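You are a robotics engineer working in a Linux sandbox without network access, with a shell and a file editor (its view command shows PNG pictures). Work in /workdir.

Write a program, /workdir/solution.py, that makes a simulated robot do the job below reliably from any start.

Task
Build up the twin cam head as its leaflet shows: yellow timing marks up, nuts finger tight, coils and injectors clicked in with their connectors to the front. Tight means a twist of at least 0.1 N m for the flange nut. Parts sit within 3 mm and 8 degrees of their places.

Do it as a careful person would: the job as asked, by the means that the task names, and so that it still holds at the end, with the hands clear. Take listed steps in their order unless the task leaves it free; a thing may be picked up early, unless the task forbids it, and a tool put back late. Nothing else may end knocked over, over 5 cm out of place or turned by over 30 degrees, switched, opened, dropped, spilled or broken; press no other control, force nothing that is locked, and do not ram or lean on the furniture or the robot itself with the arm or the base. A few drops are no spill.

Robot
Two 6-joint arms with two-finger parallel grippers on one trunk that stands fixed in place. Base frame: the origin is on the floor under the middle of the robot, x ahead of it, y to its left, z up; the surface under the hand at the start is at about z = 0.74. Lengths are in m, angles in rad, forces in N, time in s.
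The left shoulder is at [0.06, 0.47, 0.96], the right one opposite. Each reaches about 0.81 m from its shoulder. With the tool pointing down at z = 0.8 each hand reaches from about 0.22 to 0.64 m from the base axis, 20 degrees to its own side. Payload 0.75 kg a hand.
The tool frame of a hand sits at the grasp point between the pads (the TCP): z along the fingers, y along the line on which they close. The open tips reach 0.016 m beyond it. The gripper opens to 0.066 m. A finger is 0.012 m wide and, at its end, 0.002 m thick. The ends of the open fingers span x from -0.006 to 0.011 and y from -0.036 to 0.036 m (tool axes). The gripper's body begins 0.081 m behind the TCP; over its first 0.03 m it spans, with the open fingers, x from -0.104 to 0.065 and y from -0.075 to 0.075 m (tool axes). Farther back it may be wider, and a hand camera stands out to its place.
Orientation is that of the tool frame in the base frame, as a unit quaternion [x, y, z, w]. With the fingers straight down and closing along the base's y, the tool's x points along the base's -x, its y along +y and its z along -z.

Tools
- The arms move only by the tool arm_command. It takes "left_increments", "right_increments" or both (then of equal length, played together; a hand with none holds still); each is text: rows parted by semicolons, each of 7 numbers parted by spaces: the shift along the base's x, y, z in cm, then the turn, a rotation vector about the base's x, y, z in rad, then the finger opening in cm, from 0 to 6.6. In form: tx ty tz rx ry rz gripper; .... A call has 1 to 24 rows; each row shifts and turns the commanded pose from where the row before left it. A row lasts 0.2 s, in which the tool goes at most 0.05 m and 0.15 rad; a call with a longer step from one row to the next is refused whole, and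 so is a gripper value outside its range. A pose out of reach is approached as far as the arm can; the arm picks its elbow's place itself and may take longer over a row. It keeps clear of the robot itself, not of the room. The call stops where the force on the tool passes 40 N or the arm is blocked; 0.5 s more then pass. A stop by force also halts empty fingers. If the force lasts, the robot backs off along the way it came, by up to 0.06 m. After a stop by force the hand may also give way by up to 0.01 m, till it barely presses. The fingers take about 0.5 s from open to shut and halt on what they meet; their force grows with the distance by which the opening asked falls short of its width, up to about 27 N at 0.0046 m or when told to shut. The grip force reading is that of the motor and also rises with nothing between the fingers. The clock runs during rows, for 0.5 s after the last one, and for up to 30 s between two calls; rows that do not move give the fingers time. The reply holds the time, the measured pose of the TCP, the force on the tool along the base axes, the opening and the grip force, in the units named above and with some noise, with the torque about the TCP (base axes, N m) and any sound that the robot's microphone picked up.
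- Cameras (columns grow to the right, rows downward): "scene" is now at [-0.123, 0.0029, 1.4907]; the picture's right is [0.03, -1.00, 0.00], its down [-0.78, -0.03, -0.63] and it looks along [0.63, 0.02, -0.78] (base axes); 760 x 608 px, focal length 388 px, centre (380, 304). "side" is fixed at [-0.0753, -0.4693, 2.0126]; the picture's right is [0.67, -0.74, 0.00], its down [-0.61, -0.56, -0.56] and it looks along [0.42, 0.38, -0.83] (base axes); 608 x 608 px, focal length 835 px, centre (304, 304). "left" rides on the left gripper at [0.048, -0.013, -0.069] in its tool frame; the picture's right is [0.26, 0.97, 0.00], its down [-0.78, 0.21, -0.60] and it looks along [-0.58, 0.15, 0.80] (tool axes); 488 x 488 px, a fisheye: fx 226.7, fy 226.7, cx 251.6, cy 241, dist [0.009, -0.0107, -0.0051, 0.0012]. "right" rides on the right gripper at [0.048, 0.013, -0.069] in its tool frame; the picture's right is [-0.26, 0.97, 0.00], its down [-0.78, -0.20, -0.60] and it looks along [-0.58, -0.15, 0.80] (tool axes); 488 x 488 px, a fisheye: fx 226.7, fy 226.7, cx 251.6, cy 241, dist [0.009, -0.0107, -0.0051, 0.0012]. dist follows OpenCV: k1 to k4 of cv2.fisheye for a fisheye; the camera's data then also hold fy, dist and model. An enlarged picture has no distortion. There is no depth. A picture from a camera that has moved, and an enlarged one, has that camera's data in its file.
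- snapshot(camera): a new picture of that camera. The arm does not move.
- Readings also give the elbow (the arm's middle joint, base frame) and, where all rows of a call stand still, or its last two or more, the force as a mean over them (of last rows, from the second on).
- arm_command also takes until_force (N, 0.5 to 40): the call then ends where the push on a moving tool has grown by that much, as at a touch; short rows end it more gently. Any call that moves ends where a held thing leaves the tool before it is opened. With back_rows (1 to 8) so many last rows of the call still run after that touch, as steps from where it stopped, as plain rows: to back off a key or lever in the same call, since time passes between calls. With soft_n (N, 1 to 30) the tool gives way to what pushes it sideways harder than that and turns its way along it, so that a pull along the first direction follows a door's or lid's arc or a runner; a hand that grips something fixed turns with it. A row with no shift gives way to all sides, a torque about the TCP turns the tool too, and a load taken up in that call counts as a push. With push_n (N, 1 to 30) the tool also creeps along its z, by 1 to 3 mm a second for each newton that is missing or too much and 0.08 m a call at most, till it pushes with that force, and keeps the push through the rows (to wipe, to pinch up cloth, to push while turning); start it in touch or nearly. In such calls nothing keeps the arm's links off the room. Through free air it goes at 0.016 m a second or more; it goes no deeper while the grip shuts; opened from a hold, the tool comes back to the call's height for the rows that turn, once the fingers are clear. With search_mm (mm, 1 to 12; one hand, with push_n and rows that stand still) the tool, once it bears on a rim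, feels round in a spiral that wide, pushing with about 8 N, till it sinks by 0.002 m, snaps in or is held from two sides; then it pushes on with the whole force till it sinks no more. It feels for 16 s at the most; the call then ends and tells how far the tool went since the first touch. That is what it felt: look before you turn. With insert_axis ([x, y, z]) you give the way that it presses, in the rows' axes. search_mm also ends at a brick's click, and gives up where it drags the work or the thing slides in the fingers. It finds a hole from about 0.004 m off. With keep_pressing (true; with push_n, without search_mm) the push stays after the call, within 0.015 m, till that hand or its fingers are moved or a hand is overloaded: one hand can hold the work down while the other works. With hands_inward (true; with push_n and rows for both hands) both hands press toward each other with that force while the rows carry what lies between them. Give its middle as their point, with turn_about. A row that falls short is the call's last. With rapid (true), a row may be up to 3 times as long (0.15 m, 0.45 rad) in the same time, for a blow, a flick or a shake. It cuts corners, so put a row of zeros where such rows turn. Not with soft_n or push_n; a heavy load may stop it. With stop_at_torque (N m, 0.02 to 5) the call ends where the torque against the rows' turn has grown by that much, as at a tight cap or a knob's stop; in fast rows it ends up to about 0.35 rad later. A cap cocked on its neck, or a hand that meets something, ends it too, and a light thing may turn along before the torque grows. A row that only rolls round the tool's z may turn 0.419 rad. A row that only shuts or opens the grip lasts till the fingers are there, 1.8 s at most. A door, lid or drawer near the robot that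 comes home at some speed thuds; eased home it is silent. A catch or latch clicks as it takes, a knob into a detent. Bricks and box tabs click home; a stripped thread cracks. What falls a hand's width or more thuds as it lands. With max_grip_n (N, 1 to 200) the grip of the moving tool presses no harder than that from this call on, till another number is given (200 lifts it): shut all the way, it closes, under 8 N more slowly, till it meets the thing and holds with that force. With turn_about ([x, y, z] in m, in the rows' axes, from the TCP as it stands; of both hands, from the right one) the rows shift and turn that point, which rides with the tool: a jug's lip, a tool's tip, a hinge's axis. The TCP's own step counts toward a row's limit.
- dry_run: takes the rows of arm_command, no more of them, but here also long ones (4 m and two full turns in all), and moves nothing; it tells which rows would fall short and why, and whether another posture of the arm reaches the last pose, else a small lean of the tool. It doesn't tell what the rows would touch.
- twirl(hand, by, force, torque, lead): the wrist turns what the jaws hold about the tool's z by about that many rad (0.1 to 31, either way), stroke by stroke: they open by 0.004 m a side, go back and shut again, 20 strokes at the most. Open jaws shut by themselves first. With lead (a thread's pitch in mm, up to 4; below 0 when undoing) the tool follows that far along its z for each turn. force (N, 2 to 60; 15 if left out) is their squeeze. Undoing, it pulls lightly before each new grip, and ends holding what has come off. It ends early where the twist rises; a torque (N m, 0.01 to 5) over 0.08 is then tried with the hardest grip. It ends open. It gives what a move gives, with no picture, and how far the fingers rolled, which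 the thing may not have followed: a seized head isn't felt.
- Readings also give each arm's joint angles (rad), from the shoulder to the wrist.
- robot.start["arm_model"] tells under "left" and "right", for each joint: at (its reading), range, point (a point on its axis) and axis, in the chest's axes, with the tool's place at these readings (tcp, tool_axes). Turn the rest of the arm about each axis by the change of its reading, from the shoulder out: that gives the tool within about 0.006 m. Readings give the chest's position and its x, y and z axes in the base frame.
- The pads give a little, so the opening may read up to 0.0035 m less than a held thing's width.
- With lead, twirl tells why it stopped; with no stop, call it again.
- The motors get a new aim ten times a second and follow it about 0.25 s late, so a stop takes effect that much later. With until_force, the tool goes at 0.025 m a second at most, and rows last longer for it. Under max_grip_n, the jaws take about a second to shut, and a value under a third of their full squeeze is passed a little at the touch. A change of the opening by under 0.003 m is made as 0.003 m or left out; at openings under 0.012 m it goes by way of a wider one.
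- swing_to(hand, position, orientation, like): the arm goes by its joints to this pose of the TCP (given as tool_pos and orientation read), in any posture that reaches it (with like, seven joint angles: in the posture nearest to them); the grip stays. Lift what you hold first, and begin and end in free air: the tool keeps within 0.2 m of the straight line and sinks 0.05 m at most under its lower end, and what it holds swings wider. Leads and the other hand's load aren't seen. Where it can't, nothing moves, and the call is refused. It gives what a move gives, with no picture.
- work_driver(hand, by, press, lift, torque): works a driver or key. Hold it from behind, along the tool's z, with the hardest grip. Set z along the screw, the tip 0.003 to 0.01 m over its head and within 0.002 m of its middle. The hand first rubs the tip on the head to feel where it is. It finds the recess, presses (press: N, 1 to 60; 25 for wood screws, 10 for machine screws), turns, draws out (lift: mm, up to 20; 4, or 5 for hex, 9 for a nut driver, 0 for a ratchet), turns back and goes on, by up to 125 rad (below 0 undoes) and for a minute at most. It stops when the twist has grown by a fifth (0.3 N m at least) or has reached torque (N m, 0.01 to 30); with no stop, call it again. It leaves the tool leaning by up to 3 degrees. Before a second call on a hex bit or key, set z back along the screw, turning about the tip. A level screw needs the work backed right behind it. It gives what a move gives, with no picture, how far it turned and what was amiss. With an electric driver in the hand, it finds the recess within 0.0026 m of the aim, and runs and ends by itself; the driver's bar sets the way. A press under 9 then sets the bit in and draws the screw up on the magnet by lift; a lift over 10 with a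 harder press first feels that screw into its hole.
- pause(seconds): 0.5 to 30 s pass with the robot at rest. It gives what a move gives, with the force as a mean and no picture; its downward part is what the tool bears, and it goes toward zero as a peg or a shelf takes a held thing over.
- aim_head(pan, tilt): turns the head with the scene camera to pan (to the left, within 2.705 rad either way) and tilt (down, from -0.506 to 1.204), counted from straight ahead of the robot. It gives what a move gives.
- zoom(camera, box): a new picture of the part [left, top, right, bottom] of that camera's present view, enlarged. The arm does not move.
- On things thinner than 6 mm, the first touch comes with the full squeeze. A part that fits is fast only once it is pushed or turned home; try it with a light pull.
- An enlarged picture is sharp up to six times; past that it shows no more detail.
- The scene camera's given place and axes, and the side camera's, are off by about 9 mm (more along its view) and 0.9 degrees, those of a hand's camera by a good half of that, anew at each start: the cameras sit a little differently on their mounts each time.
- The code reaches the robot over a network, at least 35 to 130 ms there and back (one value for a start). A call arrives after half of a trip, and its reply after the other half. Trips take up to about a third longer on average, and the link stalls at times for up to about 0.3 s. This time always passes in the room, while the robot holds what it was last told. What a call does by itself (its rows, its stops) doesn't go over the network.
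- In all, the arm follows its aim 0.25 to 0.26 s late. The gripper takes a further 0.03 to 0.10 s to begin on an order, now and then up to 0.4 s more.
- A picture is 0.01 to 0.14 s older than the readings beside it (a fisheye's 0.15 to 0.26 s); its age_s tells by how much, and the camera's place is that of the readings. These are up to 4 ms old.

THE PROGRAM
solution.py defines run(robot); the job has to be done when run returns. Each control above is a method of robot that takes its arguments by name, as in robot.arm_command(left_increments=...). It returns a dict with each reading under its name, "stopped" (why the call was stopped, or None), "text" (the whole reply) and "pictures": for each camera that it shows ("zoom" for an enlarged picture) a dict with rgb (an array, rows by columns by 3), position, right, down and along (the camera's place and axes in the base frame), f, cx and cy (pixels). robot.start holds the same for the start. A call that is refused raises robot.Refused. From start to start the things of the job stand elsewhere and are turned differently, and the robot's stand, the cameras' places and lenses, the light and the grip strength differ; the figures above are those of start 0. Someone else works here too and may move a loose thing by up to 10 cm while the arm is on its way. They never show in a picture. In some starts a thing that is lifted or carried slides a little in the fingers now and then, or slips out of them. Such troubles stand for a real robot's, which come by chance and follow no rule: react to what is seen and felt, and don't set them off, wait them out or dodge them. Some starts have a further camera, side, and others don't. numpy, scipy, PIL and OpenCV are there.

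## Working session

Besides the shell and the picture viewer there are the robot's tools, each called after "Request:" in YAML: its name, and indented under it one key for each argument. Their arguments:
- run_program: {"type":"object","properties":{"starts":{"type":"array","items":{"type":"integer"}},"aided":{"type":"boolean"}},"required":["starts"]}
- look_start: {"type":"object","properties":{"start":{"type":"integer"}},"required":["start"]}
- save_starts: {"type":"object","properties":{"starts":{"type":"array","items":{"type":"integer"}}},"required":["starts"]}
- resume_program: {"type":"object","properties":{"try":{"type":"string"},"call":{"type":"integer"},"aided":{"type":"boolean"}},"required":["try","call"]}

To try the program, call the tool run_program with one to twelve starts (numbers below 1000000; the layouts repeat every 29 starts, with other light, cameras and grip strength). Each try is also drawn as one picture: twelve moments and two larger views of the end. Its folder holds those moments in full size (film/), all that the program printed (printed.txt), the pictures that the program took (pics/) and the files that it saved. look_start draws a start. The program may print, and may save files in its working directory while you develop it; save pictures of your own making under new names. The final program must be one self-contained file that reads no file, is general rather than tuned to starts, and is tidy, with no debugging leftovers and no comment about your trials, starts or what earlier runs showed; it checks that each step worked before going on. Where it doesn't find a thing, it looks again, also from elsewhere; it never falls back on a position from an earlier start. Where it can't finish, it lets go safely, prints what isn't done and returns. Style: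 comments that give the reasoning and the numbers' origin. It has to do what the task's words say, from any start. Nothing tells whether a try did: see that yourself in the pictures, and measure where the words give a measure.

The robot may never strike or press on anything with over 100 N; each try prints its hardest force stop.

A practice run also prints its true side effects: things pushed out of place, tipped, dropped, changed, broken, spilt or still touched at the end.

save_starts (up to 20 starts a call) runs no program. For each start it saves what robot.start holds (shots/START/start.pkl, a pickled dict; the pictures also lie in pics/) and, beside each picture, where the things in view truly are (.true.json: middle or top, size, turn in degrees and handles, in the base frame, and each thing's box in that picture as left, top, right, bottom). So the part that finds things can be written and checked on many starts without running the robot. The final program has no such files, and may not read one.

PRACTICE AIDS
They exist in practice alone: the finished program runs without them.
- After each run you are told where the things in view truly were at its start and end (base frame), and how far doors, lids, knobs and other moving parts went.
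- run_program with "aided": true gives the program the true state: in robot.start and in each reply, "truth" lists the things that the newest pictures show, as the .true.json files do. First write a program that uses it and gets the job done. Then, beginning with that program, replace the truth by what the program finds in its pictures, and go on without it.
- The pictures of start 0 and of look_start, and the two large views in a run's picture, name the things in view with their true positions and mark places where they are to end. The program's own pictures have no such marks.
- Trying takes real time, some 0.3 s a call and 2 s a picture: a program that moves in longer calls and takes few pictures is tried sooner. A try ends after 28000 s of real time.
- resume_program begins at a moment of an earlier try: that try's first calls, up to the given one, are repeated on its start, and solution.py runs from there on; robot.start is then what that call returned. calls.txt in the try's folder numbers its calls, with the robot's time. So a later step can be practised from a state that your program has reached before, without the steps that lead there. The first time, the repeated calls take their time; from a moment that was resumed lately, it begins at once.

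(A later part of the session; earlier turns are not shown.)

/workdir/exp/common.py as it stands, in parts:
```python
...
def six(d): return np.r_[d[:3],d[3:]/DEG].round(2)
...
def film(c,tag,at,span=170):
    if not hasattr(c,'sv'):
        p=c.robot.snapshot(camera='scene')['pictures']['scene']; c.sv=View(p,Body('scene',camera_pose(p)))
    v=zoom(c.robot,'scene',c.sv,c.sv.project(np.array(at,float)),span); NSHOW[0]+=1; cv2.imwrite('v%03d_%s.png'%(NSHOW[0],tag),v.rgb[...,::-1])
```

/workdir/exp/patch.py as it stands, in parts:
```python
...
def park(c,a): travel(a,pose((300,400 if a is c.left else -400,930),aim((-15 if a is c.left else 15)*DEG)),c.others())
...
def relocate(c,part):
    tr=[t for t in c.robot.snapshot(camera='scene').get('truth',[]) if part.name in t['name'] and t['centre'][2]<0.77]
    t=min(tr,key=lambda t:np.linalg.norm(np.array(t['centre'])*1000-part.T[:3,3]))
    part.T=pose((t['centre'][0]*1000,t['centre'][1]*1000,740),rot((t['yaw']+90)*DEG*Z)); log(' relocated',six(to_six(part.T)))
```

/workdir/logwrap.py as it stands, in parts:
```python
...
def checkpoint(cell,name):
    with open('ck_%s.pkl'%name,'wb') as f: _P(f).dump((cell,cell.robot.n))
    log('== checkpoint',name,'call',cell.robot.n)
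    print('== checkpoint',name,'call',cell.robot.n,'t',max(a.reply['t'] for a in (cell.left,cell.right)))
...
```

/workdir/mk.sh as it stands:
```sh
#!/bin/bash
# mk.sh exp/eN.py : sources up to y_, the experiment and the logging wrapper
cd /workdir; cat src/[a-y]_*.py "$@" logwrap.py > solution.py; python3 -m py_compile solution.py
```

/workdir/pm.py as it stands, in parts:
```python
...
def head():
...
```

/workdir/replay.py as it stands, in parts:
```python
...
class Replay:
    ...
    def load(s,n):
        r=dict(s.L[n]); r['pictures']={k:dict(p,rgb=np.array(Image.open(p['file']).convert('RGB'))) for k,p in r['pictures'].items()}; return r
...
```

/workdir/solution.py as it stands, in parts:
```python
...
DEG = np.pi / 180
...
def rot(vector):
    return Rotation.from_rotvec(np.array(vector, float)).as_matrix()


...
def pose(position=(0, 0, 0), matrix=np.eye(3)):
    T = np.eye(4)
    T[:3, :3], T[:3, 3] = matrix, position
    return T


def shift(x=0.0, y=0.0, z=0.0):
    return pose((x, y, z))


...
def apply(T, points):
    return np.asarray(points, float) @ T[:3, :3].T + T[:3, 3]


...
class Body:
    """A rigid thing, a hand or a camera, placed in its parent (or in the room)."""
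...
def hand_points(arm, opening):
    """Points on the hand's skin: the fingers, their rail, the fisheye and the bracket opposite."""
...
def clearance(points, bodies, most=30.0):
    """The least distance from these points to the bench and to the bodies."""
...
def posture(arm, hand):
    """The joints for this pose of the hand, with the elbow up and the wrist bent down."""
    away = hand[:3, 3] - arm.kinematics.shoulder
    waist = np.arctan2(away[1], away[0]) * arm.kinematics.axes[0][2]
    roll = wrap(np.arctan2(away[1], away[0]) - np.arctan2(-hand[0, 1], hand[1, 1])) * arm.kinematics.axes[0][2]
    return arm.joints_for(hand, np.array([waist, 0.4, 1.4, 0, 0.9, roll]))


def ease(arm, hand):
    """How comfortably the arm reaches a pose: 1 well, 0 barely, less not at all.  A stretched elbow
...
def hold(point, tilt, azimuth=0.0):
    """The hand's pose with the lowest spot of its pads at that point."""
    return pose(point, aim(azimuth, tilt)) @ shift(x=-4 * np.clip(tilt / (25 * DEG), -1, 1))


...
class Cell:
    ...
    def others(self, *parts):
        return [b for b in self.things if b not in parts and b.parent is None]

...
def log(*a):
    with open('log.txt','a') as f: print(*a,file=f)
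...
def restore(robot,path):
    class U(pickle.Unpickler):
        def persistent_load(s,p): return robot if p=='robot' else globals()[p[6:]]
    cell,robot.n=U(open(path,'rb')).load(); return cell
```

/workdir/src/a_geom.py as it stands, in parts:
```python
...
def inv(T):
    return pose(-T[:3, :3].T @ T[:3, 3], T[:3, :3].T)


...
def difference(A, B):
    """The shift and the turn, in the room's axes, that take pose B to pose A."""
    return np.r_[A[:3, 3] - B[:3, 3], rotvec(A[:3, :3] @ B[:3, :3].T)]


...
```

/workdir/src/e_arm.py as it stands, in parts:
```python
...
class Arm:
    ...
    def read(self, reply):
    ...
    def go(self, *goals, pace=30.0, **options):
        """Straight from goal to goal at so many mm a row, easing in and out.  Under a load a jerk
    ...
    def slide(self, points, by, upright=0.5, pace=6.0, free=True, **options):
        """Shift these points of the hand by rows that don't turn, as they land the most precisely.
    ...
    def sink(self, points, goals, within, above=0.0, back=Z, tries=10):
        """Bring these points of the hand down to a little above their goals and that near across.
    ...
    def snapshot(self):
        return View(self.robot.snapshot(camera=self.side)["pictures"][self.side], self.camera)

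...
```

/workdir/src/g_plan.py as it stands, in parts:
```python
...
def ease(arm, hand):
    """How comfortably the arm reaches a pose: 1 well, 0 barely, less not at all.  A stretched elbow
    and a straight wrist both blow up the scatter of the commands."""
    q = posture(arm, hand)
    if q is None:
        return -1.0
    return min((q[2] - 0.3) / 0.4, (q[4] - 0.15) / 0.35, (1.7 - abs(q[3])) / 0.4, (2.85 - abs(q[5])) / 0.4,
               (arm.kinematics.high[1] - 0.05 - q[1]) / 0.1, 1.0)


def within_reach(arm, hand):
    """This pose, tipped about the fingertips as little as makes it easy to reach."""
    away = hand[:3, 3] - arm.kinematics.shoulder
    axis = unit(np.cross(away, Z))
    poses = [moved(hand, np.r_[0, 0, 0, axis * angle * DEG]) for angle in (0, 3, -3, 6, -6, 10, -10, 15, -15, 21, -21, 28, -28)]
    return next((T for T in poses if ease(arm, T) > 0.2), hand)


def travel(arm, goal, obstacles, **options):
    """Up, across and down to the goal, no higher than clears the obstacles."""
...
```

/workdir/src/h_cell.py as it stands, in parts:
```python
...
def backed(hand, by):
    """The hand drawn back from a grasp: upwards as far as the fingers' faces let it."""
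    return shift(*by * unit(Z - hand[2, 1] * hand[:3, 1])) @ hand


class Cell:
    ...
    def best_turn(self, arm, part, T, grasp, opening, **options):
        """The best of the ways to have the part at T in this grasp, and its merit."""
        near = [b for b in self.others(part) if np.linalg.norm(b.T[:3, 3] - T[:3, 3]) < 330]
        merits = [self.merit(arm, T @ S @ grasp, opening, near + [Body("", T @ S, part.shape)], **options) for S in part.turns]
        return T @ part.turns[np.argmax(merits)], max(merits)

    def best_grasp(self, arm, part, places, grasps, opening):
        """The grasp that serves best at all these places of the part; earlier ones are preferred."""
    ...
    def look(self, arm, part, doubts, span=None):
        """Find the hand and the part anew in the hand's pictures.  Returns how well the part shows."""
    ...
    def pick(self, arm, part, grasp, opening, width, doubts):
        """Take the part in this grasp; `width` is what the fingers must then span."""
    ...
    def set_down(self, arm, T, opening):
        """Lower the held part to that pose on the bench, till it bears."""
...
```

```bash
cd /workdir && cat src/h_cell.py exp/common.py exp/patch.py exp/e8.py exp/e9.py exp/e10.py exp/e11.py logwrap.py
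```

```text
# ---------------------------------------------------------------- handling

class Part(Body):
    """A loose thing.  `turns` are the turns about its z that leave it looking the same."""

    def __init__(self, name, T, shape, turns=(0,), weight=0.0):
        super().__init__(name, T, shape)
        self.weight = weight
        self.turns = [turn(Z * angle) for angle in turns]
        points = shape.rows[:, :3]
        self.middle = (points.min(0) + points.max(0)) / 2
        self.reach = np.linalg.norm(points - self.middle, axis=1).max()


def hold(point, tilt, azimuth=0.0):
    """The hand's pose with the lowest spot of its pads at that point."""
    return pose(point, aim(azimuth, tilt)) @ shift(x=-4 * np.clip(tilt / (25 * DEG), -1, 1))


def backed(hand, by):
    """The hand drawn back from a grasp: upwards as far as the fingers' faces let it."""
    return shift(*by * unit(Z - hand[2, 1] * hand[:3, 1])) @ hand


class Cell:
    """The two arms and all that is known to stand on the bench."""

    def __init__(self, robot):
        self.robot = robot
        self.left, self.right = Arm(robot, "left"), Arm(robot, "right")
        self.things = []        # everything that a hand must keep clear of
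        self.marks = []         # those of them whose places are sure enough to steer by

    def others(self, *parts):
        return [b for b in self.things if b not in parts and b.parent is None]

    # -- choosing poses

    def merit(self, arm, hand, opening, obstacles, rise=30):
        """1 for a pose that is easy to reach and has 4 mm of room, less for a worse one."""
        away = hand[:3, 3] - arm.kinematics.shoulder
        askew = abs(wrap(np.arctan2(away[1], away[0]) - np.arctan2(-hand[0, 1], hand[1, 1])))
        if askew > 140 * DEG:
            return -9.0
        least = min(ease(arm, hand), ease(arm, shift(z=rise) @ hand))
        if least > 0:
            least = min(least, clearance(apply(hand, hand_points(arm, opening)), obstacles, 4) / 4)
        return least - 0.1 * askew

    def best_turn(self, arm, part, T, grasp, opening, **options):
        """The best of the ways to have the part at T in this grasp, and its merit."""
        near = [b for b in self.others(part) if np.linalg.norm(b.T[:3, 3] - T[:3, 3]) < 330]
        merits = [self.merit(arm, T @ S @ grasp, opening, near + [Body("", T @ S, part.shape)], **options) for S in part.turns]
        return T @ part.turns[np.argmax(merits)], max(merits)

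    def best_grasp(self, arm, part, places, grasps, opening):
        """The grasp that serves best at all these places of the part; earlier ones are preferred."""
        best, choice = -np.inf, None
        for k, grasp in enumerate(grasps):
            worst = np.inf
            for T in places:
                if worst > best:
                    worst = min(worst, self.best_turn(arm, part, T, grasp, opening)[1] - 0.15 * k / len(grasps))
            if worst > best:
                best, choice = worst, grasp
        log(' grasp', part.name, arm.side, 'merit %.2f' % best, 'tool', choice[:3, 2], choice[:3, 3])
        return choice, best

    # -- looking

    def look(self, arm, part, doubts, span=None):
        """Find the hand and the part anew in the hand's pictures.  Returns how well the part shows."""
        marks = [b for b in self.marks if b is not part]
        wide = arm.snapshot()
        sighted = sight(arm, marks, wide)
        middle = apply(part.world, part.middle)
        if span is None:
            span = 2 * wide.f * (part.reach + 22) / np.linalg.norm(middle - arm.camera.world[:3, 3])
        views = [wide] + ([arm.zoom(wide, wide.project(middle), span)] if span < 300 else [])
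        obstacles, believed = arm.fingers + self.others(), part.T
        cast_about(views[-1], [part], part, doubts, obstacles, blurs=(6, 4, 2), tries=1200)
        fit = Fit(views, marks * bool(sighted) + [part], {arm.hand: arm.calibration.doubt(arm.q) * 4, part: doubts},
                  obstacles, (4, 3, 2, 1.5, 1, 1), {part: believed})
        show(fit, part.name)
        quality = fit.quality([part])
        log('  look', part.name, 'marks', sighted and round(fit.quality(marks), 2), 'part %.2f' % quality, six(to_six(inv(believed) @ part.T)))
        arm.seen(fit.covariance[arm.hand] if sighted else None)
        return quality

    # -- picking and placing

    def pick(self, arm, part, grasp, opening, width, doubts):
        """Take the part in this grasp; `width` is what the fingers must then span."""
        part.T = self.best_turn(arm, part, part.T, grasp, opening)[0]
        arm.opening = opening
        travel(arm, backed(part.T @ grasp, 28), self.others())
        if self.look(arm, part, doubts) < 0.45:
            raise Trouble(f"the {part.name} is not where it was")
        goal = part.T @ grasp
        arm.go(backed(goal, 14), pace=8)
        arm.sink(np.zeros(3), goal[:3, 3], 1.3, back=unit(backed(goal, 1)[:3, 3] - goal[:3, 3]), tries=7)
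        log('  at', six(difference(arm.hand.T, goal)))
        arm.grip(0)
        log('  grip', arm.width, six(difference(arm.hand.T, goal)))
        if not width - 3.5 < arm.width < width + 1.5:
            arm.grip(opening)
            raise Trouble(f"the fingers missed the {part.name}")
        part.attach(arm.hand)
        part.T[1, 3] -= apply(part.T, grasp[:3, 3])[1]      # the fingers centre what they hold
        arm.held = part
        if part.weight:
            arm.bear(part.weight)
        arm.go(shift(z=25) @ arm.hand.T, pace=8, free=False)
        log('  lifted', six(difference(arm.hand.T, goal)), arm.force, arm.reply['stopped'])

    def release(self, arm, opening):
        part, arm.held = arm.held, None
        if part.weight:
            arm.bear(0)
        part.attach(None)
        arm.grip(opening)
        arm.go(backed(arm.hand.T, 28), pace=10)

    def set_down(self, arm, T, opening):
        """Lower the held part to that pose on the bench, till it bears."""
        part = arm.held
        travel(arm, shift(z=12) @ T @ inv(part.T), self.others())
        for _ in range(8):
            before = part.world[2, 3]
            height = before - T[2, 3]
            arm.slide(part.T[:3, 3], (0, 0, -max(3, height - 3)), upright=1, free=height > 8)
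            log('   lower', part.world[:3, 3] - T[:3, 3], arm.force[2])
            if height < 5 and before - part.world[2, 3] < 0.8:
                break
        self.release(arm, opening)
        part.T = pose((*part.T[:2, 3], T[2, 3]), T[:3, :3])

    def enter(self, arm, points, rims, depth, within=0.7):
        """Lower these points of the held part through these rims, that deep.  A part that stops
        short is lifted out again: pushing on would only skid it or wedge it."""
        part = arm.held
        local = apply(part.T, points)
        arm.sink(local, rims, within, above=1.8)
        misses = np.reshape(rims - apply(arm.hand.T, local), (-1, 3))
        log('   poised', -misses.ravel())
        stuck = 0
        for _ in range(8):
            before = misses[:, 2].mean()
            if before > depth - 1:
                return True
            if stuck > 2 or (stuck and before < 0.5):
                break
            if stuck:       # caught in the mouth, on an edge
                arm.press(local.reshape(-1, 3).mean(0), 2 + stuck, 1.5 * stuck)
            else:
                misses[:, :2] *= 0.6
                misses[:, 2] = -min(max(4, 3.5 - before), depth + 1 - before)
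                arm.slide(local, misses, free=False)
            misses = np.reshape(rims - apply(arm.hand.T, local), (-1, 3))
            log('   press' if stuck else '   down', -misses.ravel(), arm.force[2])
            stuck = stuck + 1 if misses[:, 2].mean() < before + 0.7 else 0
        return False

    def put_in(self, arm, seat, points, rise, depth, doubts):
        """Bring the held part over its seat, where it meets the rims that much higher, and enter them."""
        part = arm.held
        travel(arm, shift(z=rise + 14) @ seat @ inv(part.T), self.others())
        for _ in range(4):
            self.look(arm, part, doubts)
            arm.go(shift(z=rise + 8) @ seat @ inv(part.T), pace=8)
            log('  go miss', six(difference(part.world, shift(z=rise + 8) @ seat)))
            done = self.enter(arm, points, apply(shift(z=rise) @ seat, points), depth)
            log('  ENTER', done, six(difference(part.world, seat)))
            if done:
                return
            arm.go(shift(z=rise + 14) @ seat @ inv(part.T), pace=8)
        raise Trouble(f"the {part.name} does not go in")

    def lay_in(self, arm, seat):
        """Lay the held camshaft into its saddles.  Its flat tail meets its slot 14.5 mm above them, with
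        2 mm of play, and the thrust collars have as much between the bearing walls."""
        part, ends = arm.held, np.array([(0, -115, 0), (0, 95, 0)])

        def lower(height, **options):
            arm.go(shift(z=height) @ seat @ inv(part.T), pace=4, **options)
            log('   lower', height, six(difference(part.world, seat)), arm.force, 'load %.1f strain %.1f' % (arm.drive.load, arm.drive.strain(arm.q)))
            return apply(part.world, ends) - apply(seat, ends)

        travel(arm, shift(z=42) @ seat @ inv(part.T), self.others())
        for _ in range(3):
            self.look(arm, part, [1, 1, 1, .04, .04, .02])
            lower(32)
            for height in (25, 22, 19, 20, 19):
                if np.abs(lower(height)[:, :2]).max() < 1.2 and height < 25:
                    break
            if lower(8, free=False)[:, 2].max() < 12.5 and lower(-1, free=False)[:, 2].max() < 4:
                return
            lower(30, free=False)
        raise Trouble(f"the {part.name} does not go in")


def known_world():
    W=dict(head=Body('head',shift(595,125,740),head_shape()),tray=Body('tray',shift(553,403,740),tray_shape()),stand=Body('stand',shift(657,403,740),stand_shape()),cradle=Body('cradle',shift(651,-185,740),cradle_shape()))
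    t=tappet_shape(); c=camshaft_shape()
    for i,(x,y) in enumerate((x,y) for x in (525,581) for y in (325,377,429,481)): W['t%d'%i]=Body('tappet',shift(x,y,742.8),t)
    for i,x in enumerate((619,683)): W['c%d'%i]=Body('cam',shift(x,-185,773.4),c)
    for i,y in enumerate((485,439)): W['i%d'%i]=Body('inj',shift(657,y,806.4),injector_shape())
    for i,y in enumerate((385,325)): W['k%d'%i]=Body('coil',shift(657,y,849.2),coil_shape())
    return W
def draw(view,fit,scale=1.5):
    im=cv2.resize(view.rgb,None,fx=scale,fy=scale,interpolation=cv2.INTER_CUBIC)
    for e in fit.edges:
        if e.view is not view: continue
        for p,a,o,s in zip(e.pixels,e.along,e.offset,e.strength):
            c=(0,255,0) if abs(o)<1 and s>0.15 else (255,0,255)
            p1=((p+0.5-a*1.2)*scale-0.5)*16; p2=((p+0.5+a*1.2)*scale-0.5)*16
            cv2.line(im,tuple(np.round(p1).astype(int)),tuple(np.round(p2).astype(int)),c,1,cv2.LINE_AA,4)
    return im
NSHOW=[0]
def show(fit,tag):
    vs=list(dict.fromkeys(e.view for e in fit.edges)); NSHOW[0]+=1
    if vs: cv2.imwrite('v%03d_%s.png'%(NSHOW[0],tag),np.hstack([draw(v,fit,732/v.rgb.shape[0])[:730] for v in vs])[...,::-1])
def six(d): return np.r_[d[:3],d[3:]/DEG].round(2)
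def known_cell(robot):
    c=Cell(robot); W=known_world(); c.W=W
    for k,b in list(W.items()):
        if b.name in('tappet',): W[k]=Part('tappet',b.T,b.shape,np.arange(24)*15*DEG)
        elif b.name in('cam','inj','coil'): W[k]=Part(b.name,b.T,b.shape)
    c.things=list(W.values()); c.marks=list(W.values()); c.head=W['head']
    L,R=c.left,c.right
    R.go(pose((300,-400,930),aim(15*DEG))); L.go(pose((330,300,930),aim(-30*DEG)))
    for a in (L,R): find_camera_mount(a)
    for a,ps in ((L,(((450,330,930),-20,15),((530,220,930),-30,35),((600,150,930),-45,45))),(R,(((420,-250,930),20,20),((520,-100,930),45,35),((540,-250,900),15,25)))):
        a.opening=36
        for p,az,tilt in ps:
            a.go(pose(p,aim(az*DEG,tilt*DEG))); b=a.hand.T; f=sight(a,c.marks,a.snapshot())
            log('sight',f and round(f.quality(),2),six(difference(a.hand.T,b)))
            if f: a.seen(f.covariance[a.hand])
    R.go(pose((300,-400,930),aim(15*DEG)))
    return c
def truth_of(arm,name,near):
    tr=[t for t in arm.robot.snapshot(camera=arm.side).get('truth',[]) if name in t['name']]
    if not tr: return None
    t=min(tr,key=lambda t:np.linalg.norm(np.array(t['centre'])*1000-near)); return np.array(t['centre'])*1000-near,t['tilt'],t['yaw']
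def shaft_grasps(tilts,leans):
    out=[]
    for a in tilts:
        for b in leans:
            d=unit(np.array([np.tan(a*DEG),np.tan(b*DEG),-1])); y=unit(np.cross(d,Y))*(1 if b>=0 else -1)*(-1)
            y=unit(np.cross(d,Y)); x=np.cross(y,d)
            if x[1]*(1 if leans[-1]>0 else -1)>0: x,y=-x,-y
            out.append(pose((0,2,0),np.c_[x,y,d])@shift(z=7))
    return out
def film(c,tag,at,span=170):
    if not hasattr(c,'sv'):
        p=c.robot.snapshot(camera='scene')['pictures']['scene']; c.sv=View(p,Body('scene',camera_pose(p)))
    v=zoom(c.robot,'scene',c.sv,c.sv.project(np.array(at,float)),span); NSHOW[0]+=1; cv2.imwrite('v%03d_%s.png'%(NSHOW[0],tag),v.rgb[...,::-1])
def patch(c):
    for a in (c.left,c.right):
        a.drive.covariance=a.drive.covariance[:15,:15].copy()
    for b in c.things:
        if isinstance(b,Part): b.weight=6.0 if b.name=='cam' else 0
def park(c,a): travel(a,pose((300,400 if a is c.left else -400,930),aim((-15 if a is c.left else 15)*DEG)),c.others())
def add_loose(c):
    W=c.W; b=bridge_shape(); n=nut_shape()
    for i,(x,y,yaw) in enumerate(((556,-137,91),(431,-155,55))): W['b%d'%i]=Part('bridge',pose((x,y,740),rot(yaw*DEG*Z)),b,(0,np.pi),1.0); c.things.append(W['b%d'%i])
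    for i,(x,y,yaw) in enumerate(((370,-285,-67),(543,-244,-82),(541,-296,-99),(621,-342,-93))): W['n%d'%i]=Part('nut',pose((x,y,740),rot(yaw*DEG*Z)),n,np.arange(6)*60*DEG); c.things.append(W['n%d'%i])
def relocate(c,part):
    tr=[t for t in c.robot.snapshot(camera='scene').get('truth',[]) if part.name in t['name'] and t['centre'][2]<0.77]
    t=min(tr,key=lambda t:np.linalg.norm(np.array(t['centre'])*1000-part.T[:3,3]))
    part.T=pose((t['centre'][0]*1000,t['centre'][1]*1000,740),rot((t['yaw']+90)*DEG*Z)); log(' relocated',six(to_six(part.T)))
def experiment(robot):
    c=known_cell(robot); W=c.W; L=c.left; head=c.head
    checkpoint(c,'cal')
    order=['t4','t5','t6','t7','t0','t1','t2','t3']
    for (bx,by),name in zip(BORES,order):
        t=W[name]; seat=head.T@shift(bx,by,71); c.marks.remove(t)
        grasp=c.best_grasp(L,t,seat@shift(z=3),[hold((0,0,14),tilt) for tilt in np.arange(10,46,5)*DEG],34)
        log(name,'tilt %.0f'%(180-lean_of(grasp)/DEG))
        c.pick(L,t,grasp,38,27.9,[1.5,1.5,.3,.005,.005,.001])
        seat=c.best_turn(L,t,seat@shift(z=3),inv(t.T),34)[0]@shift(z=-3)
        travel(L,shift(z=27)@seat@inv(t.T),c.others()); log('  travel miss',six(difference(t.world,shift(z=27)@seat)))
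        for k in range(4):
            c.look(L,t,[1,1,1,.04,.04,.001])
            L.go(shift(z=21)@seat@inv(t.T),pace=8); log('  go miss',six(difference(t.world,shift(z=21)@seat)))
            n=robot.n; ok=c.enter(L,np.zeros(3),apply(seat,13*Z),9); log('  ENTER',ok,robot.n-n,six(difference(t.world,seat)))
            if ok: break
            L.go(shift(z=27)@seat@inv(t.T),pace=8)
        c.release(L,35); L.go(shift(z=25)@L.hand.T,pace=10); t.T=seat.copy()
        c.look(L,t,[.3,.3,4,.01,.01,.001]); log('  in',t.T[:3,3]-seat[:3,3]); c.marks.append(t)
    L.go(shift(z=60,x=-40)@L.hand.T)
    checkpoint(c,'tappets')
def experiment(robot):
    c=restore(robot,'/workdir/runs/015_start1/ck_tappets.pkl'); patch(c); W=c.W; L,R=c.left,c.right; head=c.head
    park=lambda a:travel(a,pose((300,400 if a is L else -400,930),aim((-15 if a is L else 15)*DEG)),c.others())
    park(L)
    for name,x in (('c0',-45),('c1',45)):
        s=W[name]; c.marks.remove(s); seat=head.T@shift(x,0,SADDLE); stage=pose((325,0,740+20.3),rot(4*DEG*X))
        g,m=c.best_grasp(R,s,[s.T,stage],shaft_grasps((46,41,36),(0,5,10)),33)
        gl,m=c.best_grasp(L,s,[seat,stage],shaft_grasps((40,36,32,28),(0,-5,-10)),33)
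        c.pick(R,s,g,34,21,[1,2,1,.01,.03,.01]); T0=s.world
        R.go(pose((480,T0[1,3],T0[2,3]+4),np.eye(3))@inv(s.T),pace=10); log('  hauled',six(to_six(s.world)),R.force,R.drive.load,R.drive.strain(R.q))
        c.look(R,s,[1,1,1,.04,.04,.02])
        c.set_down(R,stage,34); film(c,'staged',stage[:3,3],300)
        c.look(R,s,[3,3,1,.01,.15,.03]); log(' lies',six(difference(s.T,stage)),truth_of(R,'camshaft',stage[:3,3]))
        park(R)
        checkpoint(c,'staged'+name)
        c.pick(L,s,gl,34,21,[3,3,1,.01,.1,.03])
        c.lay_in(L,seat)
        c.release(L,33); s.T=seat.copy(); c.look(L,s,[1,1,2,.01,.05,.01]); log(' in',six(difference(s.T,seat)),truth_of(L,'camshaft',seat[:3,3])); c.marks.append(s); s.T=seat.copy()
        park(L)
    checkpoint(c,'shafts')
def experiment(robot):
    c=restore(robot,'/workdir/runs/017_start1/ck_gripped.pkl'); patch(c); W=c.W; L,R=c.left,c.right; head=c.head
    T0=R.hand.T; R.drive.carry(6.2); R.go(shift(z=120)@T0,pace=8,free=False)
    sh=R.kinematics.shoulder; Rm=aim(15*DEG,40*DEG)@rot(-np.pi/2*Z)
    Rm=rot(-12*DEG*Z)@T0[:3,:3]; d=np.array([np.cos(15*DEG),np.sin(15*DEG),0])
    def st(tag,goal):
        T,P,A=R.kinematics.chain(R.q); tau=np.cross(A[:3],P[4]-P[:3])@R.force/1000
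        lv=[np.hypot(*(p-sh)[:2]) for p in (P[2],P[4],T[:3,3])]
        log(tag,'t %.0f'%R.reply['t'],'lev',np.round(lv),'tg %.2f'%(np.dot(lv,(3.6,6.4,9.5))/1000),'q',R.q[[1,2,4]].round(3).tolist(),'miss',difference(R.hand.T,goal)[:3],'tau',tau[1:],(R.reply['stopped'] or '')[11:60])
    for reach in (620,650,670,690,705,720,690,650):
        P=pose(np.r_[sh[:2],880]+d*reach,Rm)
        R.go(P,pace=4,free=False); st('there',P)
        G=shift(z=-12)@P; R.go(G,pace=4,free=False); st('  down',G)
        R.go(P,pace=3,free=False); st('  up',P)
        G=shift(z=10)@P; R.go(G,pace=40,free=False); st('  step',G)
        R.read(robot.pause(seconds=3)); st('  wait',G)
def experiment(robot):
    c=restore(robot,'/workdir/runs/027_start1/ck_stagedb1.pkl'); W=c.W; L,R=c.left,c.right; head=c.head
    for name,y in (('b1',-95),('b0',95)):
        s=W[name]; seat=head.T@shift(0,y,SADDLE); stage=pose((335,10,740),rot(-30*DEG*Z))
        gl,m=c.best_grasp(L,s,[seat,stage],[hold((x,0,8),t*DEG) for x in (0,-10,-20) for t in (10,16,22,28,34,40,46)],28)
        if name=='b0':
            for k in range(2):
                relocate(c,s)
                g,m=c.best_grasp(R,s,[s.T,stage],[hold((0,0,6),t*DEG) for t in (0,10,20,30)],32)
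                try: c.pick(R,s,g,34,18,[3,3,.5,.003,.003,.04]); break
                except Trouble as e: log(e); park(c,R)
            c.look(R,s,[1,1,1,.02,.04,.02])
            c.set_down(R,c.best_turn(R,s,stage,g,32)[0],34)
            park(c,R)
        c.pick(L,s,gl,34,18,[3,3,.5,.003,.003,.04])
        seat=c.best_turn(L,s,seat,gl,28)[0]
        c.put_in(L,seat,np.array([(-70,0,0),(70,0,0)]),27.5,26.5,[1,.5,1,.02,.04,.015])
        c.release(L,28); s.T=seat.copy(); c.look(L,s,[1,1,2,.01,.02,.01]); log(' in',six(difference(s.T,seat)),truth_of(L,'bridge',seat[:3,3])); c.marks.append(s); s.T=seat.copy()
        park(c,L)
    checkpoint(c,'bridges')
    for k in range(4): relocate(c,W['n%d'%k])
    p=robot.snapshot(camera='scene')['pictures']['scene']


# ---- development only
import pickle, time, traceback
np.set_printoptions(precision=2, suppress=True, linewidth=200)
LOG=[]
class Logged:
    def __init__(s,robot): s._r=robot; s.start=robot.start; s.Refused=robot.Refused; s.n=0; s.add('start',{},robot.start)
    def add(s,name,kw,r):
        d={k:v for k,v in r.items() if k not in('pictures',)}; d['call']=name; d['kw']=kw; d['n']=s.n
        d['pictures']={k:{a:b for a,b in p.items() if a!='rgb'} for k,p in r.get('pictures',{}).items()}
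        LOG.append(d)
    def __getattr__(s,name):
        f=getattr(s._r,name)
        def call(**kw):
            r=f(**kw); s.n+=1; s.add(name,kw,r); return r
        return call
def log(*a):
    with open('log.txt','a') as f: print(*a,file=f)
def note(**kw): LOG[-1].setdefault('notes',{}).update(kw)
def run(robot):
    try: experiment(Logged(robot))
    except Exception: print(traceback.format_exc())
    finally: pickle.dump(LOG,open('log.pkl','wb'))
class _P(pickle.Pickler):
    def persistent_id(s,o):
        if isinstance(o,Logged): return 'robot'
        if isinstance(o,type) and globals().get(o.__name__) is o and o.__module__==__name__: return 'class '+o.__name__
    def reducer_override(s,o):
        if type(o).__module__==__name__ and not isinstance(o,(type,Logged)) and hasattr(o,'__dict__') and not callable(o): return (object.__new__,(type(o),),o.__dict__)
        return NotImplemented
def checkpoint(cell,name):
    with open('ck_%s.pkl'%name,'wb') as f: _P(f).dump((cell,cell.robot.n))
    log('== checkpoint',name,'call',cell.robot.n)
    print('== checkpoint',name,'call',cell.robot.n,'t',max(a.reply['t'] for a in (cell.left,cell.right)))
def restore(robot,path):
    class U(pickle.Unpickler):
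        def persistent_load(s,p): return robot if p=='robot' else globals()[p[6:]]
    cell,robot.n=U(open(path,'rb')).load(); return cell
```

```bash
cd /workdir && cat runs/028_start1/log.txt | cut -c1-200
```

```text
 grasp bridge left merit 0.44 tool [ 0.64  0.   -0.77] [-6.94  0.   10.57]
  look bridge marks 0.64 part 0.93 [-0.4   1.04 -0.24  0.   -0.06 -0.04]
  at [-0.33 -0.37  1.06 -0.71 -0.09  0.1 ]
  grip 17.6 [-0.33 -0.35  1.08 -0.7  -0.13  0.13]
  lifted [ 0.35  0.24 26.55 -0.53 -0.2   0.47] [ 2.5 -7.1 -6.3] None
  look bridge marks 0.68 part 0.79 [ 0.03  0.12 -0.05 -1.03 -0.08  0.1 ]
  go miss [-1.61  0.78 -6.32  0.56  0.59  0.24]
   poised [-0.26  0.51  8.6  -0.3  -0.4   5.13]
   down [-0.2   1.05 -2.09 -0.26  0.14 -5.93] -3.3
   down [-0.07  0.78 -5.13 -0.13 -0.13 -8.9 ] -1.8
   down [  0.12   0.63  -8.63   0.07  -0.38 -12.34] -2.1
   down [ -0.13   0.74 -13.29  -0.18  -0.19 -17.07] -2.3
   down [ -0.1    1.   -16.91  -0.16   0.24 -20.68] -2.6
   down [  0.15   0.95 -16.77   0.1    0.03 -20.46] -1.8
   press [ -0.5    1.23 -25.95  -0.59   0.71 -31.1 ] 4.8
  ENTER True [-0.54  0.97 -1.02  2.15  2.1  -0.25]
```

View /workdir/start0/pics/000_scene.png

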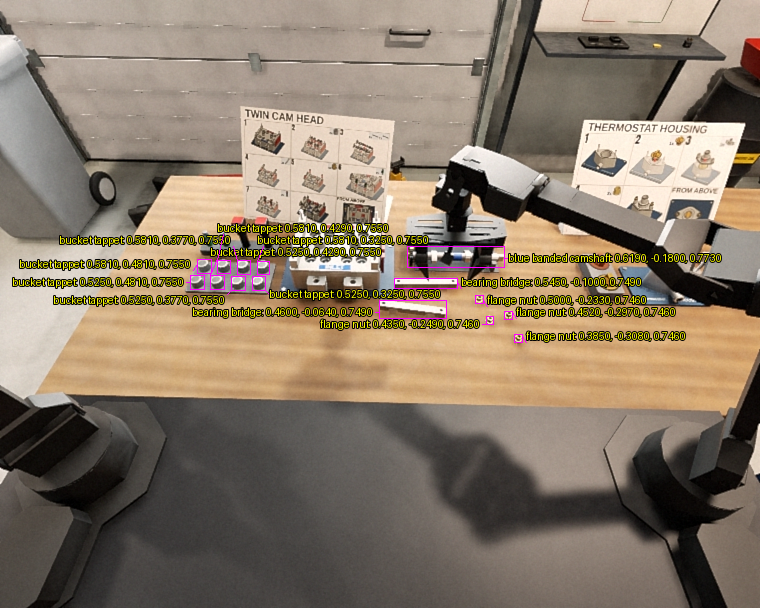

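```bash
cd /workdir && cat > tmp/q1.py <<'EOF'
import sys; sys.path.insert(0,'/workdir')
from solution import *
import solution as S, pickle
class Rb: n=0
c=restore(Rb(),'/workdir/runs/027_start1/ck_stagedb1.pkl'); L=c.left
LOGS=pickle.load(open('runs/028_start1/log.pkl','rb'))
print(L.kinematics.low.round(2),L.kinematics.high.round(2), (L.calibration.errors[:6]/DEG).round(1))
for d in LOGS[-14:]:
    if 'left_joint angles' in d: print(d['n'],d['call'],np.array(d['left_joint angles']).round(3).tolist(),d['left_force'],d['stopped'])
for x in (0,-10,-20,-30):
  for t in (34,40,46,50):
    H=shift(595,30,850)@hold((x,0,8),t*DEG); q=posture(L,H); q2=posture(L,shift(z=30)@H)
    St=pose((335,10,740),rot(-30*DEG*Z)); b=c.W['b1']
    print(x,t,None if q is None else q.round(2),None if q2 is None else q2[2].round(2),'ease %.2f'%ease(L,H),'clr stage %.1f'%clearance(apply(St@hold((x,0,8),t*DEG),hand_points(L,28)),[Body('',St,b.shape)]),'clr seat %.1f'%clearance(apply(H,hand_points(L,28)),c.others(b)+[Body('',shift(595,30,850),b.shape)]))
EOF
python3 tmp/q1.py
```

```text
[-3.05 -1.82  0.03 -3.05 -1.83 -3.05] [3.05 1.22 3.11 3.05 2.2  3.05] [ 0.1 -0.3 -0.4 -0.2  0.5  1.7]
374 arm_command [0.846, 1.131, 0.0, 0.332, -0.546, 1.248, 0.852] [8.4, -11.2, -2.3] None
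375 arm_command [0.846, 1.131, 0.0, 0.337, -0.546, 1.243, 0.852] [8.4, -10.6, -2.9] None
376 arm_command [0.846, 1.119, 0.0, 0.349, -0.546, 1.239, 0.86] [-3.8, 3.6, -3.6] None
377 arm_command [0.846, 1.114, 0.0, 0.375, -0.548, 1.225, 0.862] [10.7, -12.4, -3.6] None
378 arm_command [0.846, 1.114, 0.0, 0.372, -0.548, 1.223, 0.866] [-2.7, 2.6, -2.8] None
379 arm_command [0.846, 1.11, 0.0, 0.415, -0.555, 1.194, 0.883] [11.9, -13.0, -3.3] None
380 arm_command [0.846, 1.11, 0.0, 0.426, -0.557, 1.185, 0.89] [9.3, -10.6, -1.8] None
381 arm_command [0.846, 1.11, 0.0, 0.436, -0.56, 1.175, 0.895] [11.1, -12.5, -2.1] None
382 arm_command [0.845, 1.108, 0.0, 0.457, -0.564, 1.161, 0.906] [12.3, -14.3, -2.3] None
383 arm_command [0.845, 1.105, 0.0, 0.476, -0.567, 1.147, 0.916] [12.7, -15.5, -2.6] None
384 arm_command [0.845, 1.105, 0.0, 0.476, -0.567, 1.145, 0.916] [1.8, -3.5, -1.8] None
385 arm_command [0.845, 1.133, 0.0, 0.447, -0.564, 1.159, 0.909] [9.9, -10.7, 4.8] None
386 arm_command [0.845, 1.136, 0.0, 0.424, -0.555, 1.178, 0.897] [-9.2, 11.2, -1.5] None
387 arm_command [0.845, 1.136, 0.0, 0.419, -0.555, 1.185, 0.897] [-8.6, 8.6, -0.4] None
0 34 None None ease -1.00 clr stage 5.3 clr seat 3.4
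0 40 [ 0.83  1.12  0.48 -0.57  1.09  0.95] 0.36 ease 0.46 clr stage 5.3 clr seat 3.3
0 46 [ 0.85  1.04  0.7  -0.74  0.95  1.12] 0.65 ease 1.00 clr stage 5.3 clr seat 3.2
0 50 [ 0.87  1.01  0.8  -0.86  0.89  1.24] 0.76 ease 1.00 clr stage 5.3 clr seat 3.2
-10 34 None None ease -1.00 clr stage 5.3 clr seat 3.4
-10 40 [ 0.84  1.06  0.61 -0.6   1.04  1.  ] 0.54 ease 0.78 clr stage 5.3 clr seat 3.3
-10 46 [ 0.87  1.    0.78 -0.76  0.93  1.16] 0.74 ease 1.00 clr stage 5.3 clr seat 3.2
-10 50 [ 0.88  0.97  0.86 -0.88  0.87  1.28] 0.83 ease 1.00 clr stage 5.3 clr seat 3.2
-20 34 [ 0.83  1.11  0.47 -0.47  1.18  0.89] 0.3 ease 0.43 clr stage 5.3 clr seat 3.4
-20 40 [ 0.86  1.01  0.71 -0.62  1.01  1.04] 0.65 ease 1.00 clr stage 5.3 clr seat 3.3
-20 46 [ 0.88  0.96  0.85 -0.78  0.91  1.21] 0.81 ease 1.00 clr stage 5.3 clr seat 3.2
-20 50 [ 0.89  0.94  0.93 -0.91  0.87  1.32] 0.9 ease 1.00 clr stage 5.3 clr seat 3.2
-30 34 [ 0.85  1.04  0.6  -0.49  1.12  0.94] 0.51 ease 0.76 clr stage 5.3 clr seat 1.3
-30 40 [ 0.87  0.97  0.79 -0.64  0.99  1.08] 0.74 ease 1.00 clr stage 5.3 clr seat 0.9
-30 46 [ 0.89  0.93  0.91 -0.81  0.9   1.24] 0.88 ease 1.00 clr stage 5.3 clr seat 0.2
-30 50 [ 0.91  0.91  0.98 -0.93  0.86  1.36] 0.95 ease 1.00 clr stage 5.3 clr seat 0.1
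```

```bash
cd /workdir && python3 - <<'EOF'
import re
p='src/g_plan.py'; s=open(p).read()
s=s.replace("return min((q[2] - 0.3) / 0.4,","return min((q[2] - 0.35) / 0.45,")
open(p,'w').write(s)
p='src/h_cell.py'; s=open(p).read()
s=s.replace("""            least = min(least, clearance(apply(hand, hand_points(arm, opening)), obstacles, 4) / 4)
""","""            room = clearance(apply(hand, hand_points(arm, opening)), obstacles, 4) / 4
            least = least * room if room > 0 else room
""")
s=s.replace("arm.go(backed(arm.hand.T, 28), pace=10)","arm.go(within_reach(arm, backed(arm.hand.T, 28)), pace=10)")
s=s.replace("""            arm.go(shift(z=rise + 8) @ seat @ inv(part.T), pace=8)
            log('  go miss', six(difference(part.world, shift(z=rise + 8) @ seat)))
""","""            for height in (10, 8, 6):       # the shifts that follow leave the turn as it is
                arm.go(shift(z=rise + height) @ seat @ inv(part.T), pace=8)
                log('  go miss', six(difference(part.world, shift(z=rise + height) @ seat)))
                if np.linalg.norm(difference(part.world, seat)[3:]) < 0.6 * DEG:
                    break
""")
open(p,'w').write(s)
EOF
./mk.sh exp/common.py exp/patch.py exp/e11.py
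```

```text
(no output)
```

Request:
resume_program:
  try: "027_start1"
  call: 352
  aided: true

```text
start 1: the program ran to its end; ended at 722 s after 93 calls; force stops 0; side effects: none; picture: runs/029_start1/film.png
truly, at the start (base frame, m): bucket tappet middle [0.525, 0.325, 0.755], turned -90.0 degrees; bucket tappet middle [0.525, 0.377, 0.755], turned -90.0 degrees; bucket tappet middle [0.525, 0.429, 0.755], turned -90.0 degrees; bucket tappet middle [0.525, 0.481, 0.755], turned -90.0 degrees; bucket tappet middle [0.581, 0.325, 0.755], turned -90.0 degrees; bucket tappet middle [0.581, 0.377, 0.755], turned -90.0 degrees; bucket tappet middle [0.581, 0.429, 0.755], turned -90.0 degrees; bucket tappet middle [0.581, 0.481, 0.755], turned -90.0 degrees; blue banded camshaft middle [0.619, -0.18, 0.773], turned -90.0 degrees; red banded camshaft middle [0.683, -0.18, 0.773], turned -90.0 degrees; bearing bridge middle [0.557, -0.137, 0.749], turned 0.0 degrees; bearing bridge middle [0.431, -0.155, 0.749], turned -35.0 degrees; flange nut middle [0.543, -0.244, 0.746], turned -82.0 degrees; flange nut middle [0.621, -0.342, 0.746], turned -93.0 degrees; flange nut middle [0.541, -0.296, 0.746], turned -99.0 degrees; flange nut middle [0.37, -0.285, 0.746], turned -67.0 degrees
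truly, at the end (base frame, m): bucket tappet middle [0.55, 0.063, 0.823], turned -90.0 degrees; bucket tappet middle [0.55, 0.099, 0.823], turned 180.0 degrees; bucket tappet middle [0.55, 0.151, 0.823], turned -120.0 degrees; bucket tappet middle [0.55, 0.187, 0.823], turned -165.0 degrees; bucket tappet middle [0.64, 0.063, 0.823], turned -75.0 degrees; bucket tappet middle [0.64, 0.099, 0.823], turned 180.0 degrees; bucket tappet middle [0.64, 0.151, 0.823], turned -150.0 degrees; bucket tappet middle [0.64, 0.187, 0.823], turned -104.0 degrees; blue banded camshaft middle [0.55, 0.131, 0.85], turned -90.0 degrees; red banded camshaft middle [0.64, 0.131, 0.85], turned -90.0 degrees; bearing bridge middle [0.595, 0.22, 0.859], turned 90.0 degrees; bearing bridge middle [0.595, 0.03, 0.859], turned 90.0 degrees; flange nut middle [0.543, -0.244, 0.746], turned -82.0 degrees; flange nut middle [0.621, -0.342, 0.746], turned -93.0 degrees; flange nut middle [0.541, -0.296, 0.746], turned -99.0 degrees; flange nut middle [0.37, -0.285, 0.746], turned -67.0 degrees
== checkpoint bridges call 440 t 721.4
```

```bash
cd /workdir && cut -c1-160 runs/029_start1/log.txt; ls runs/029_start1 runs/029_start1/pics | head -60
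```

```text
 grasp bridge left merit 0.35 tool [ 0.64  0.   -0.77] [-16.94   0.    10.57]
  look bridge marks 0.64 part 0.79 [-0.3   1.1  -0.28 -0.01 -0.05 -0.03]
  at [-0.61  0.85  1.15 -0.17  0.15 -0.27]
  grip 17.6 [-0.58  0.94  1.11 -0.07  0.15 -0.4 ]
  lifted [ 0.03  0.98 26.3   0.33  0.35  0.07] [ 2.9 -5.  -6.6] None
  look bridge marks 0.73 part 0.78 [-0.15  0.04 -0.1  -0.77  0.18 -0.29]
  go miss [-0.59 -1.53 -0.49 -0.03  0.05 -0.19]
   poised [ 0.27 -0.05  6.29  0.27 -0.68  5.06]
   down [ 0.37 -0.54 -0.72  0.37 -1.13 -1.54] 0.4
   down [ 0.88 -0.37 -3.03  0.88 -0.78 -3.52] 1.1
   down [ 1.24 -0.59 -3.27  1.24 -0.62 -3.49] 1.7
   press [ -0.47   0.58 -16.04  -0.51   1.08 -19.27] -2.1
   down [  0.13   0.31 -20.47   0.05   0.98 -25.23] -1.2
   down [  0.44  -0.3  -23.87   0.33   1.25 -29.19] 1.6
  ENTER True [0.38 0.48 0.97 1.4  2.18 0.6 ]
  look bridge marks 0.69 part 0.72 [ 0.2  -0.48  0.13 -0.04  0.09  0.03]
 in [ 0.2  -0.48  0.13 -0.04  0.09  0.03] (array([0., 0., 9.]), 0, 90.0)
 grasp bridge left merit 0.95 tool [ 0.17  0.   -0.98] [1.58 0.   8.28]
 relocated [ 556. -137.  740.    0.    0.   91.]
 grasp bridge right merit 0.77 tool [ 0.34  0.   -0.94] [3.01 0.   7.09]
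  look bridge marks 0.81 part 0.11 [ 4.31  7.79  0.26 -0.01 -0.04  7.85]
the bridge is not where it was
 relocated [ 470. -131.  740.    0.    0.   87.]
 grasp bridge right merit 0.84 tool [ 0.  0. -1.] [0. 0. 6.]
  look bridge marks 0.68 part 0.97 [ 1.85  0.28 -0.07  0.03  0.01 -0.58]
  at [-0.09  0.47  1.21  0.04 -0.03  0.4 ]
  grip 17.6 [-0.06  0.19  1.19  0.08  0.03  0.36]
  lifted [-0.28 -0.09 25.9   0.01  0.16  0.29] [-0.4 -1.4 -4.8] None
  look bridge marks 0.72 part 0.98 [ 0.   -0.5  -0.19 -0.88 -0.14 -0.01]
   lower [-1.57 -0.77  2.78] 1.0
   lower [-1.57 -0.43  0.8 ] 2.3
   lower [-0.83  0.32  0.57] 2.9
  look bridge marks 0.66 part 0.78 [-0.13  1.12 -0.1   0.07  0.01  0.63]
  at [-0.52 -0.57  0.36  0.06  0.04 -0.35]
  grip 17.6 [-0.27  0.47 -0.16  0.19  0.03  0.37]
  lifted [-0.92  0.26 25.07  0.22  0.28  0.64] [ 0.5 -0.1 -5. ] None
  look bridge marks 0.79 part 0.79 [0.01 0.02 0.07 0.16 0.03 0.4 ]
  go miss [-0.3  -1.3   2.47 -0.02 -0.02  0.33]
   poised [-0.44  0.01  2.79 -0.44  0.75  3.06]
   down [ 0.22 -0.47 -3.83  0.22 -0.1  -2.66] -0.1
   down [-0.2  -0.46 -7.1  -0.2  -0.33 -5.8 ] 0.0
   down [ -0.29  -0.29 -11.1   -0.3   -0.22  -9.75] -1.2
   down [ -0.48  -0.4  -16.21  -0.49  -0.6  -14.57] -0.3
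   down [ -0.24  -0.47 -20.76  -0.25  -0.64 -18.62] 0.3
   down [  0.02  -0.55 -25.68  -0.01  -0.54 -22.9 ] 0.5
   down [  0.32  -0.51 -28.8    0.28  -0.59 -25.57] 4.1
  ENTER True [ 0.3  -0.55  0.31 -0.65 -1.33 -0.04]
  look bridge marks 0.74 part 0.71 [ 0.39 -0.38  0.08  0.49  0.09 -0.05]
 in [ 0.39 -0.38  0.08  0.49  0.09 -0.05] (array([0., 0., 9.]), 0, 90.0)
== checkpoint bridges call 440
 relocated [ 370. -285.  740.    0.    0.   23.]
 relocated [ 543. -244.  740.    0.    0.    8.]
 relocated [ 541. -296.  740.    0.    0.   -9.]
 relocated [ 621. -342.  740.    0.    0.   -3.]
runs/029_start1:
calls.txt
ck_bridges.pkl
film
film.png
log.pkl
log.txt
pics
printed.txt
solution.py
v001_bridge.png
v002_bridge.png
v003_bridge.png
v004_bridge.png
v005_bridge.png
v006_bridge.png
v007_bridge.png
v008_bridge.png
v009_bridge.png

runs/029_start1/pics:
404_left.json
404_left.png
413_left.json
413_left.png
435_left.json
435_left.png
436_left.json
436_left.png
438_scene.json
438_scene.png
440_right.json
440_right.png
442_scene.json
442_scene.png
444_right.json
444_right.png
454_right.json
454_right.png
466_left.json
466_left.png
476_left.json
476_left.png
491_left.json
491_left.png
492_left.json
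492_left.png
494_scene.json
494_scene.png
495_scene.json
495_scene.png
496_scene.json
496_scene.png
497_scene.json
497_scene.png
498_scene.json
498_scene.png
```

```bash
cd /workdir && tail -3 runs/029_start1/calls.txt | cut -c1-150 && cat >> exp/patch.py <<'EOF'
def nut_truth(c,arm,at):
    tr=[t for t in c.robot.snapshot(camera=arm.side).get('truth',[]) if 'flange nut' in t['name']]
    if not tr: return None
    t=min(tr,key=lambda t:np.linalg.norm(np.array(t['centre'])*1000-at)); return np.array(t['centre'])*1000-at,t['tilt'],t['yaw']
def stage_nut(c,s,stage):
    R=c.right
    for k in range(2):
        relocate(c,s)
        g,m=c.best_grasp(R,s,[s.T,stage],[hold((0,0,3.5),t*DEG) for t in (0,10,20,30)],26)
        try: c.pick(R,s,g,26,12.4,[2,2,.3,.003,.003,.3]); break
        except Trouble as e: log(e); park(c,R)
    c.look(R,s,[1,.5,1,.02,.04,.03])
    c.set_down(R,c.best_turn(R,s,stage,g,26)[0],26)
    park(c,R)
EOF
cat > exp/e12.py <<'EOF'
def experiment(robot):
    c=restore(robot,'/workdir/runs/029_start1/ck_bridges.pkl'); W=c.W; L,R=c.left,c.right; head=c.head
    s=W['n0']; stage=pose((340,0,740)); stage_nut(c,s,stage)
    seat=head.T@shift(-70,95,128)
    gl=hold((0,0,4),0)
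    c.pick(L,s,gl,26,12.4,[2,2,.3,.003,.003,.05])
    seat=c.best_turn(L,s,seat,gl,26)[0]
    travel(L,shift(z=23)@seat@inv(s.T),c.others())
    c.look(L,s,[1,.5,1,.02,.04,.03])
    L.go(shift(z=17)@seat@inv(s.T),pace=8); log(' go miss',six(difference(s.world,shift(z=17)@seat)))
    checkpoint(c,'over')
    local=apply(s.T,np.zeros(3)); rim=apply(seat,9.5*Z)
    L.sink(local,rim,0.6,above=1.8); log('poised',apply(L.hand.T,local)-rim)
    for k in range(3):
        m=rim-apply(L.hand.T,local); m[:2]*=.6; m[2]=-3
        L.slide(local,m,free=False); log('down',apply(L.hand.T,local)-rim,L.force,nut_truth(c,L,seat[:3,3]))
    c.look(L,s,[1,.5,1,.02,.04,.03]); log('seen',six(difference(s.world,seat)))
    checkpoint(c,'on')
    for k in range(8):
        r=robot.twirl(hand='left',by=3.14,force=15,lead=1.25,torque=0.15); L.read(r); log(r['text'][:600].replace('\n',' ')); log('  hand',six(difference(L.hand.T,seat@gl)),nut_truth(c,L,seat[:3,3]))
        film(c,'tw',seat[:3,3],60)
EOF
./mk.sh exp/common.py exp/patch.py exp/e12.py
```

```text
443 721.7 s snapshot
444 721.8 s snapshot
445 721.9 s snapshot
```

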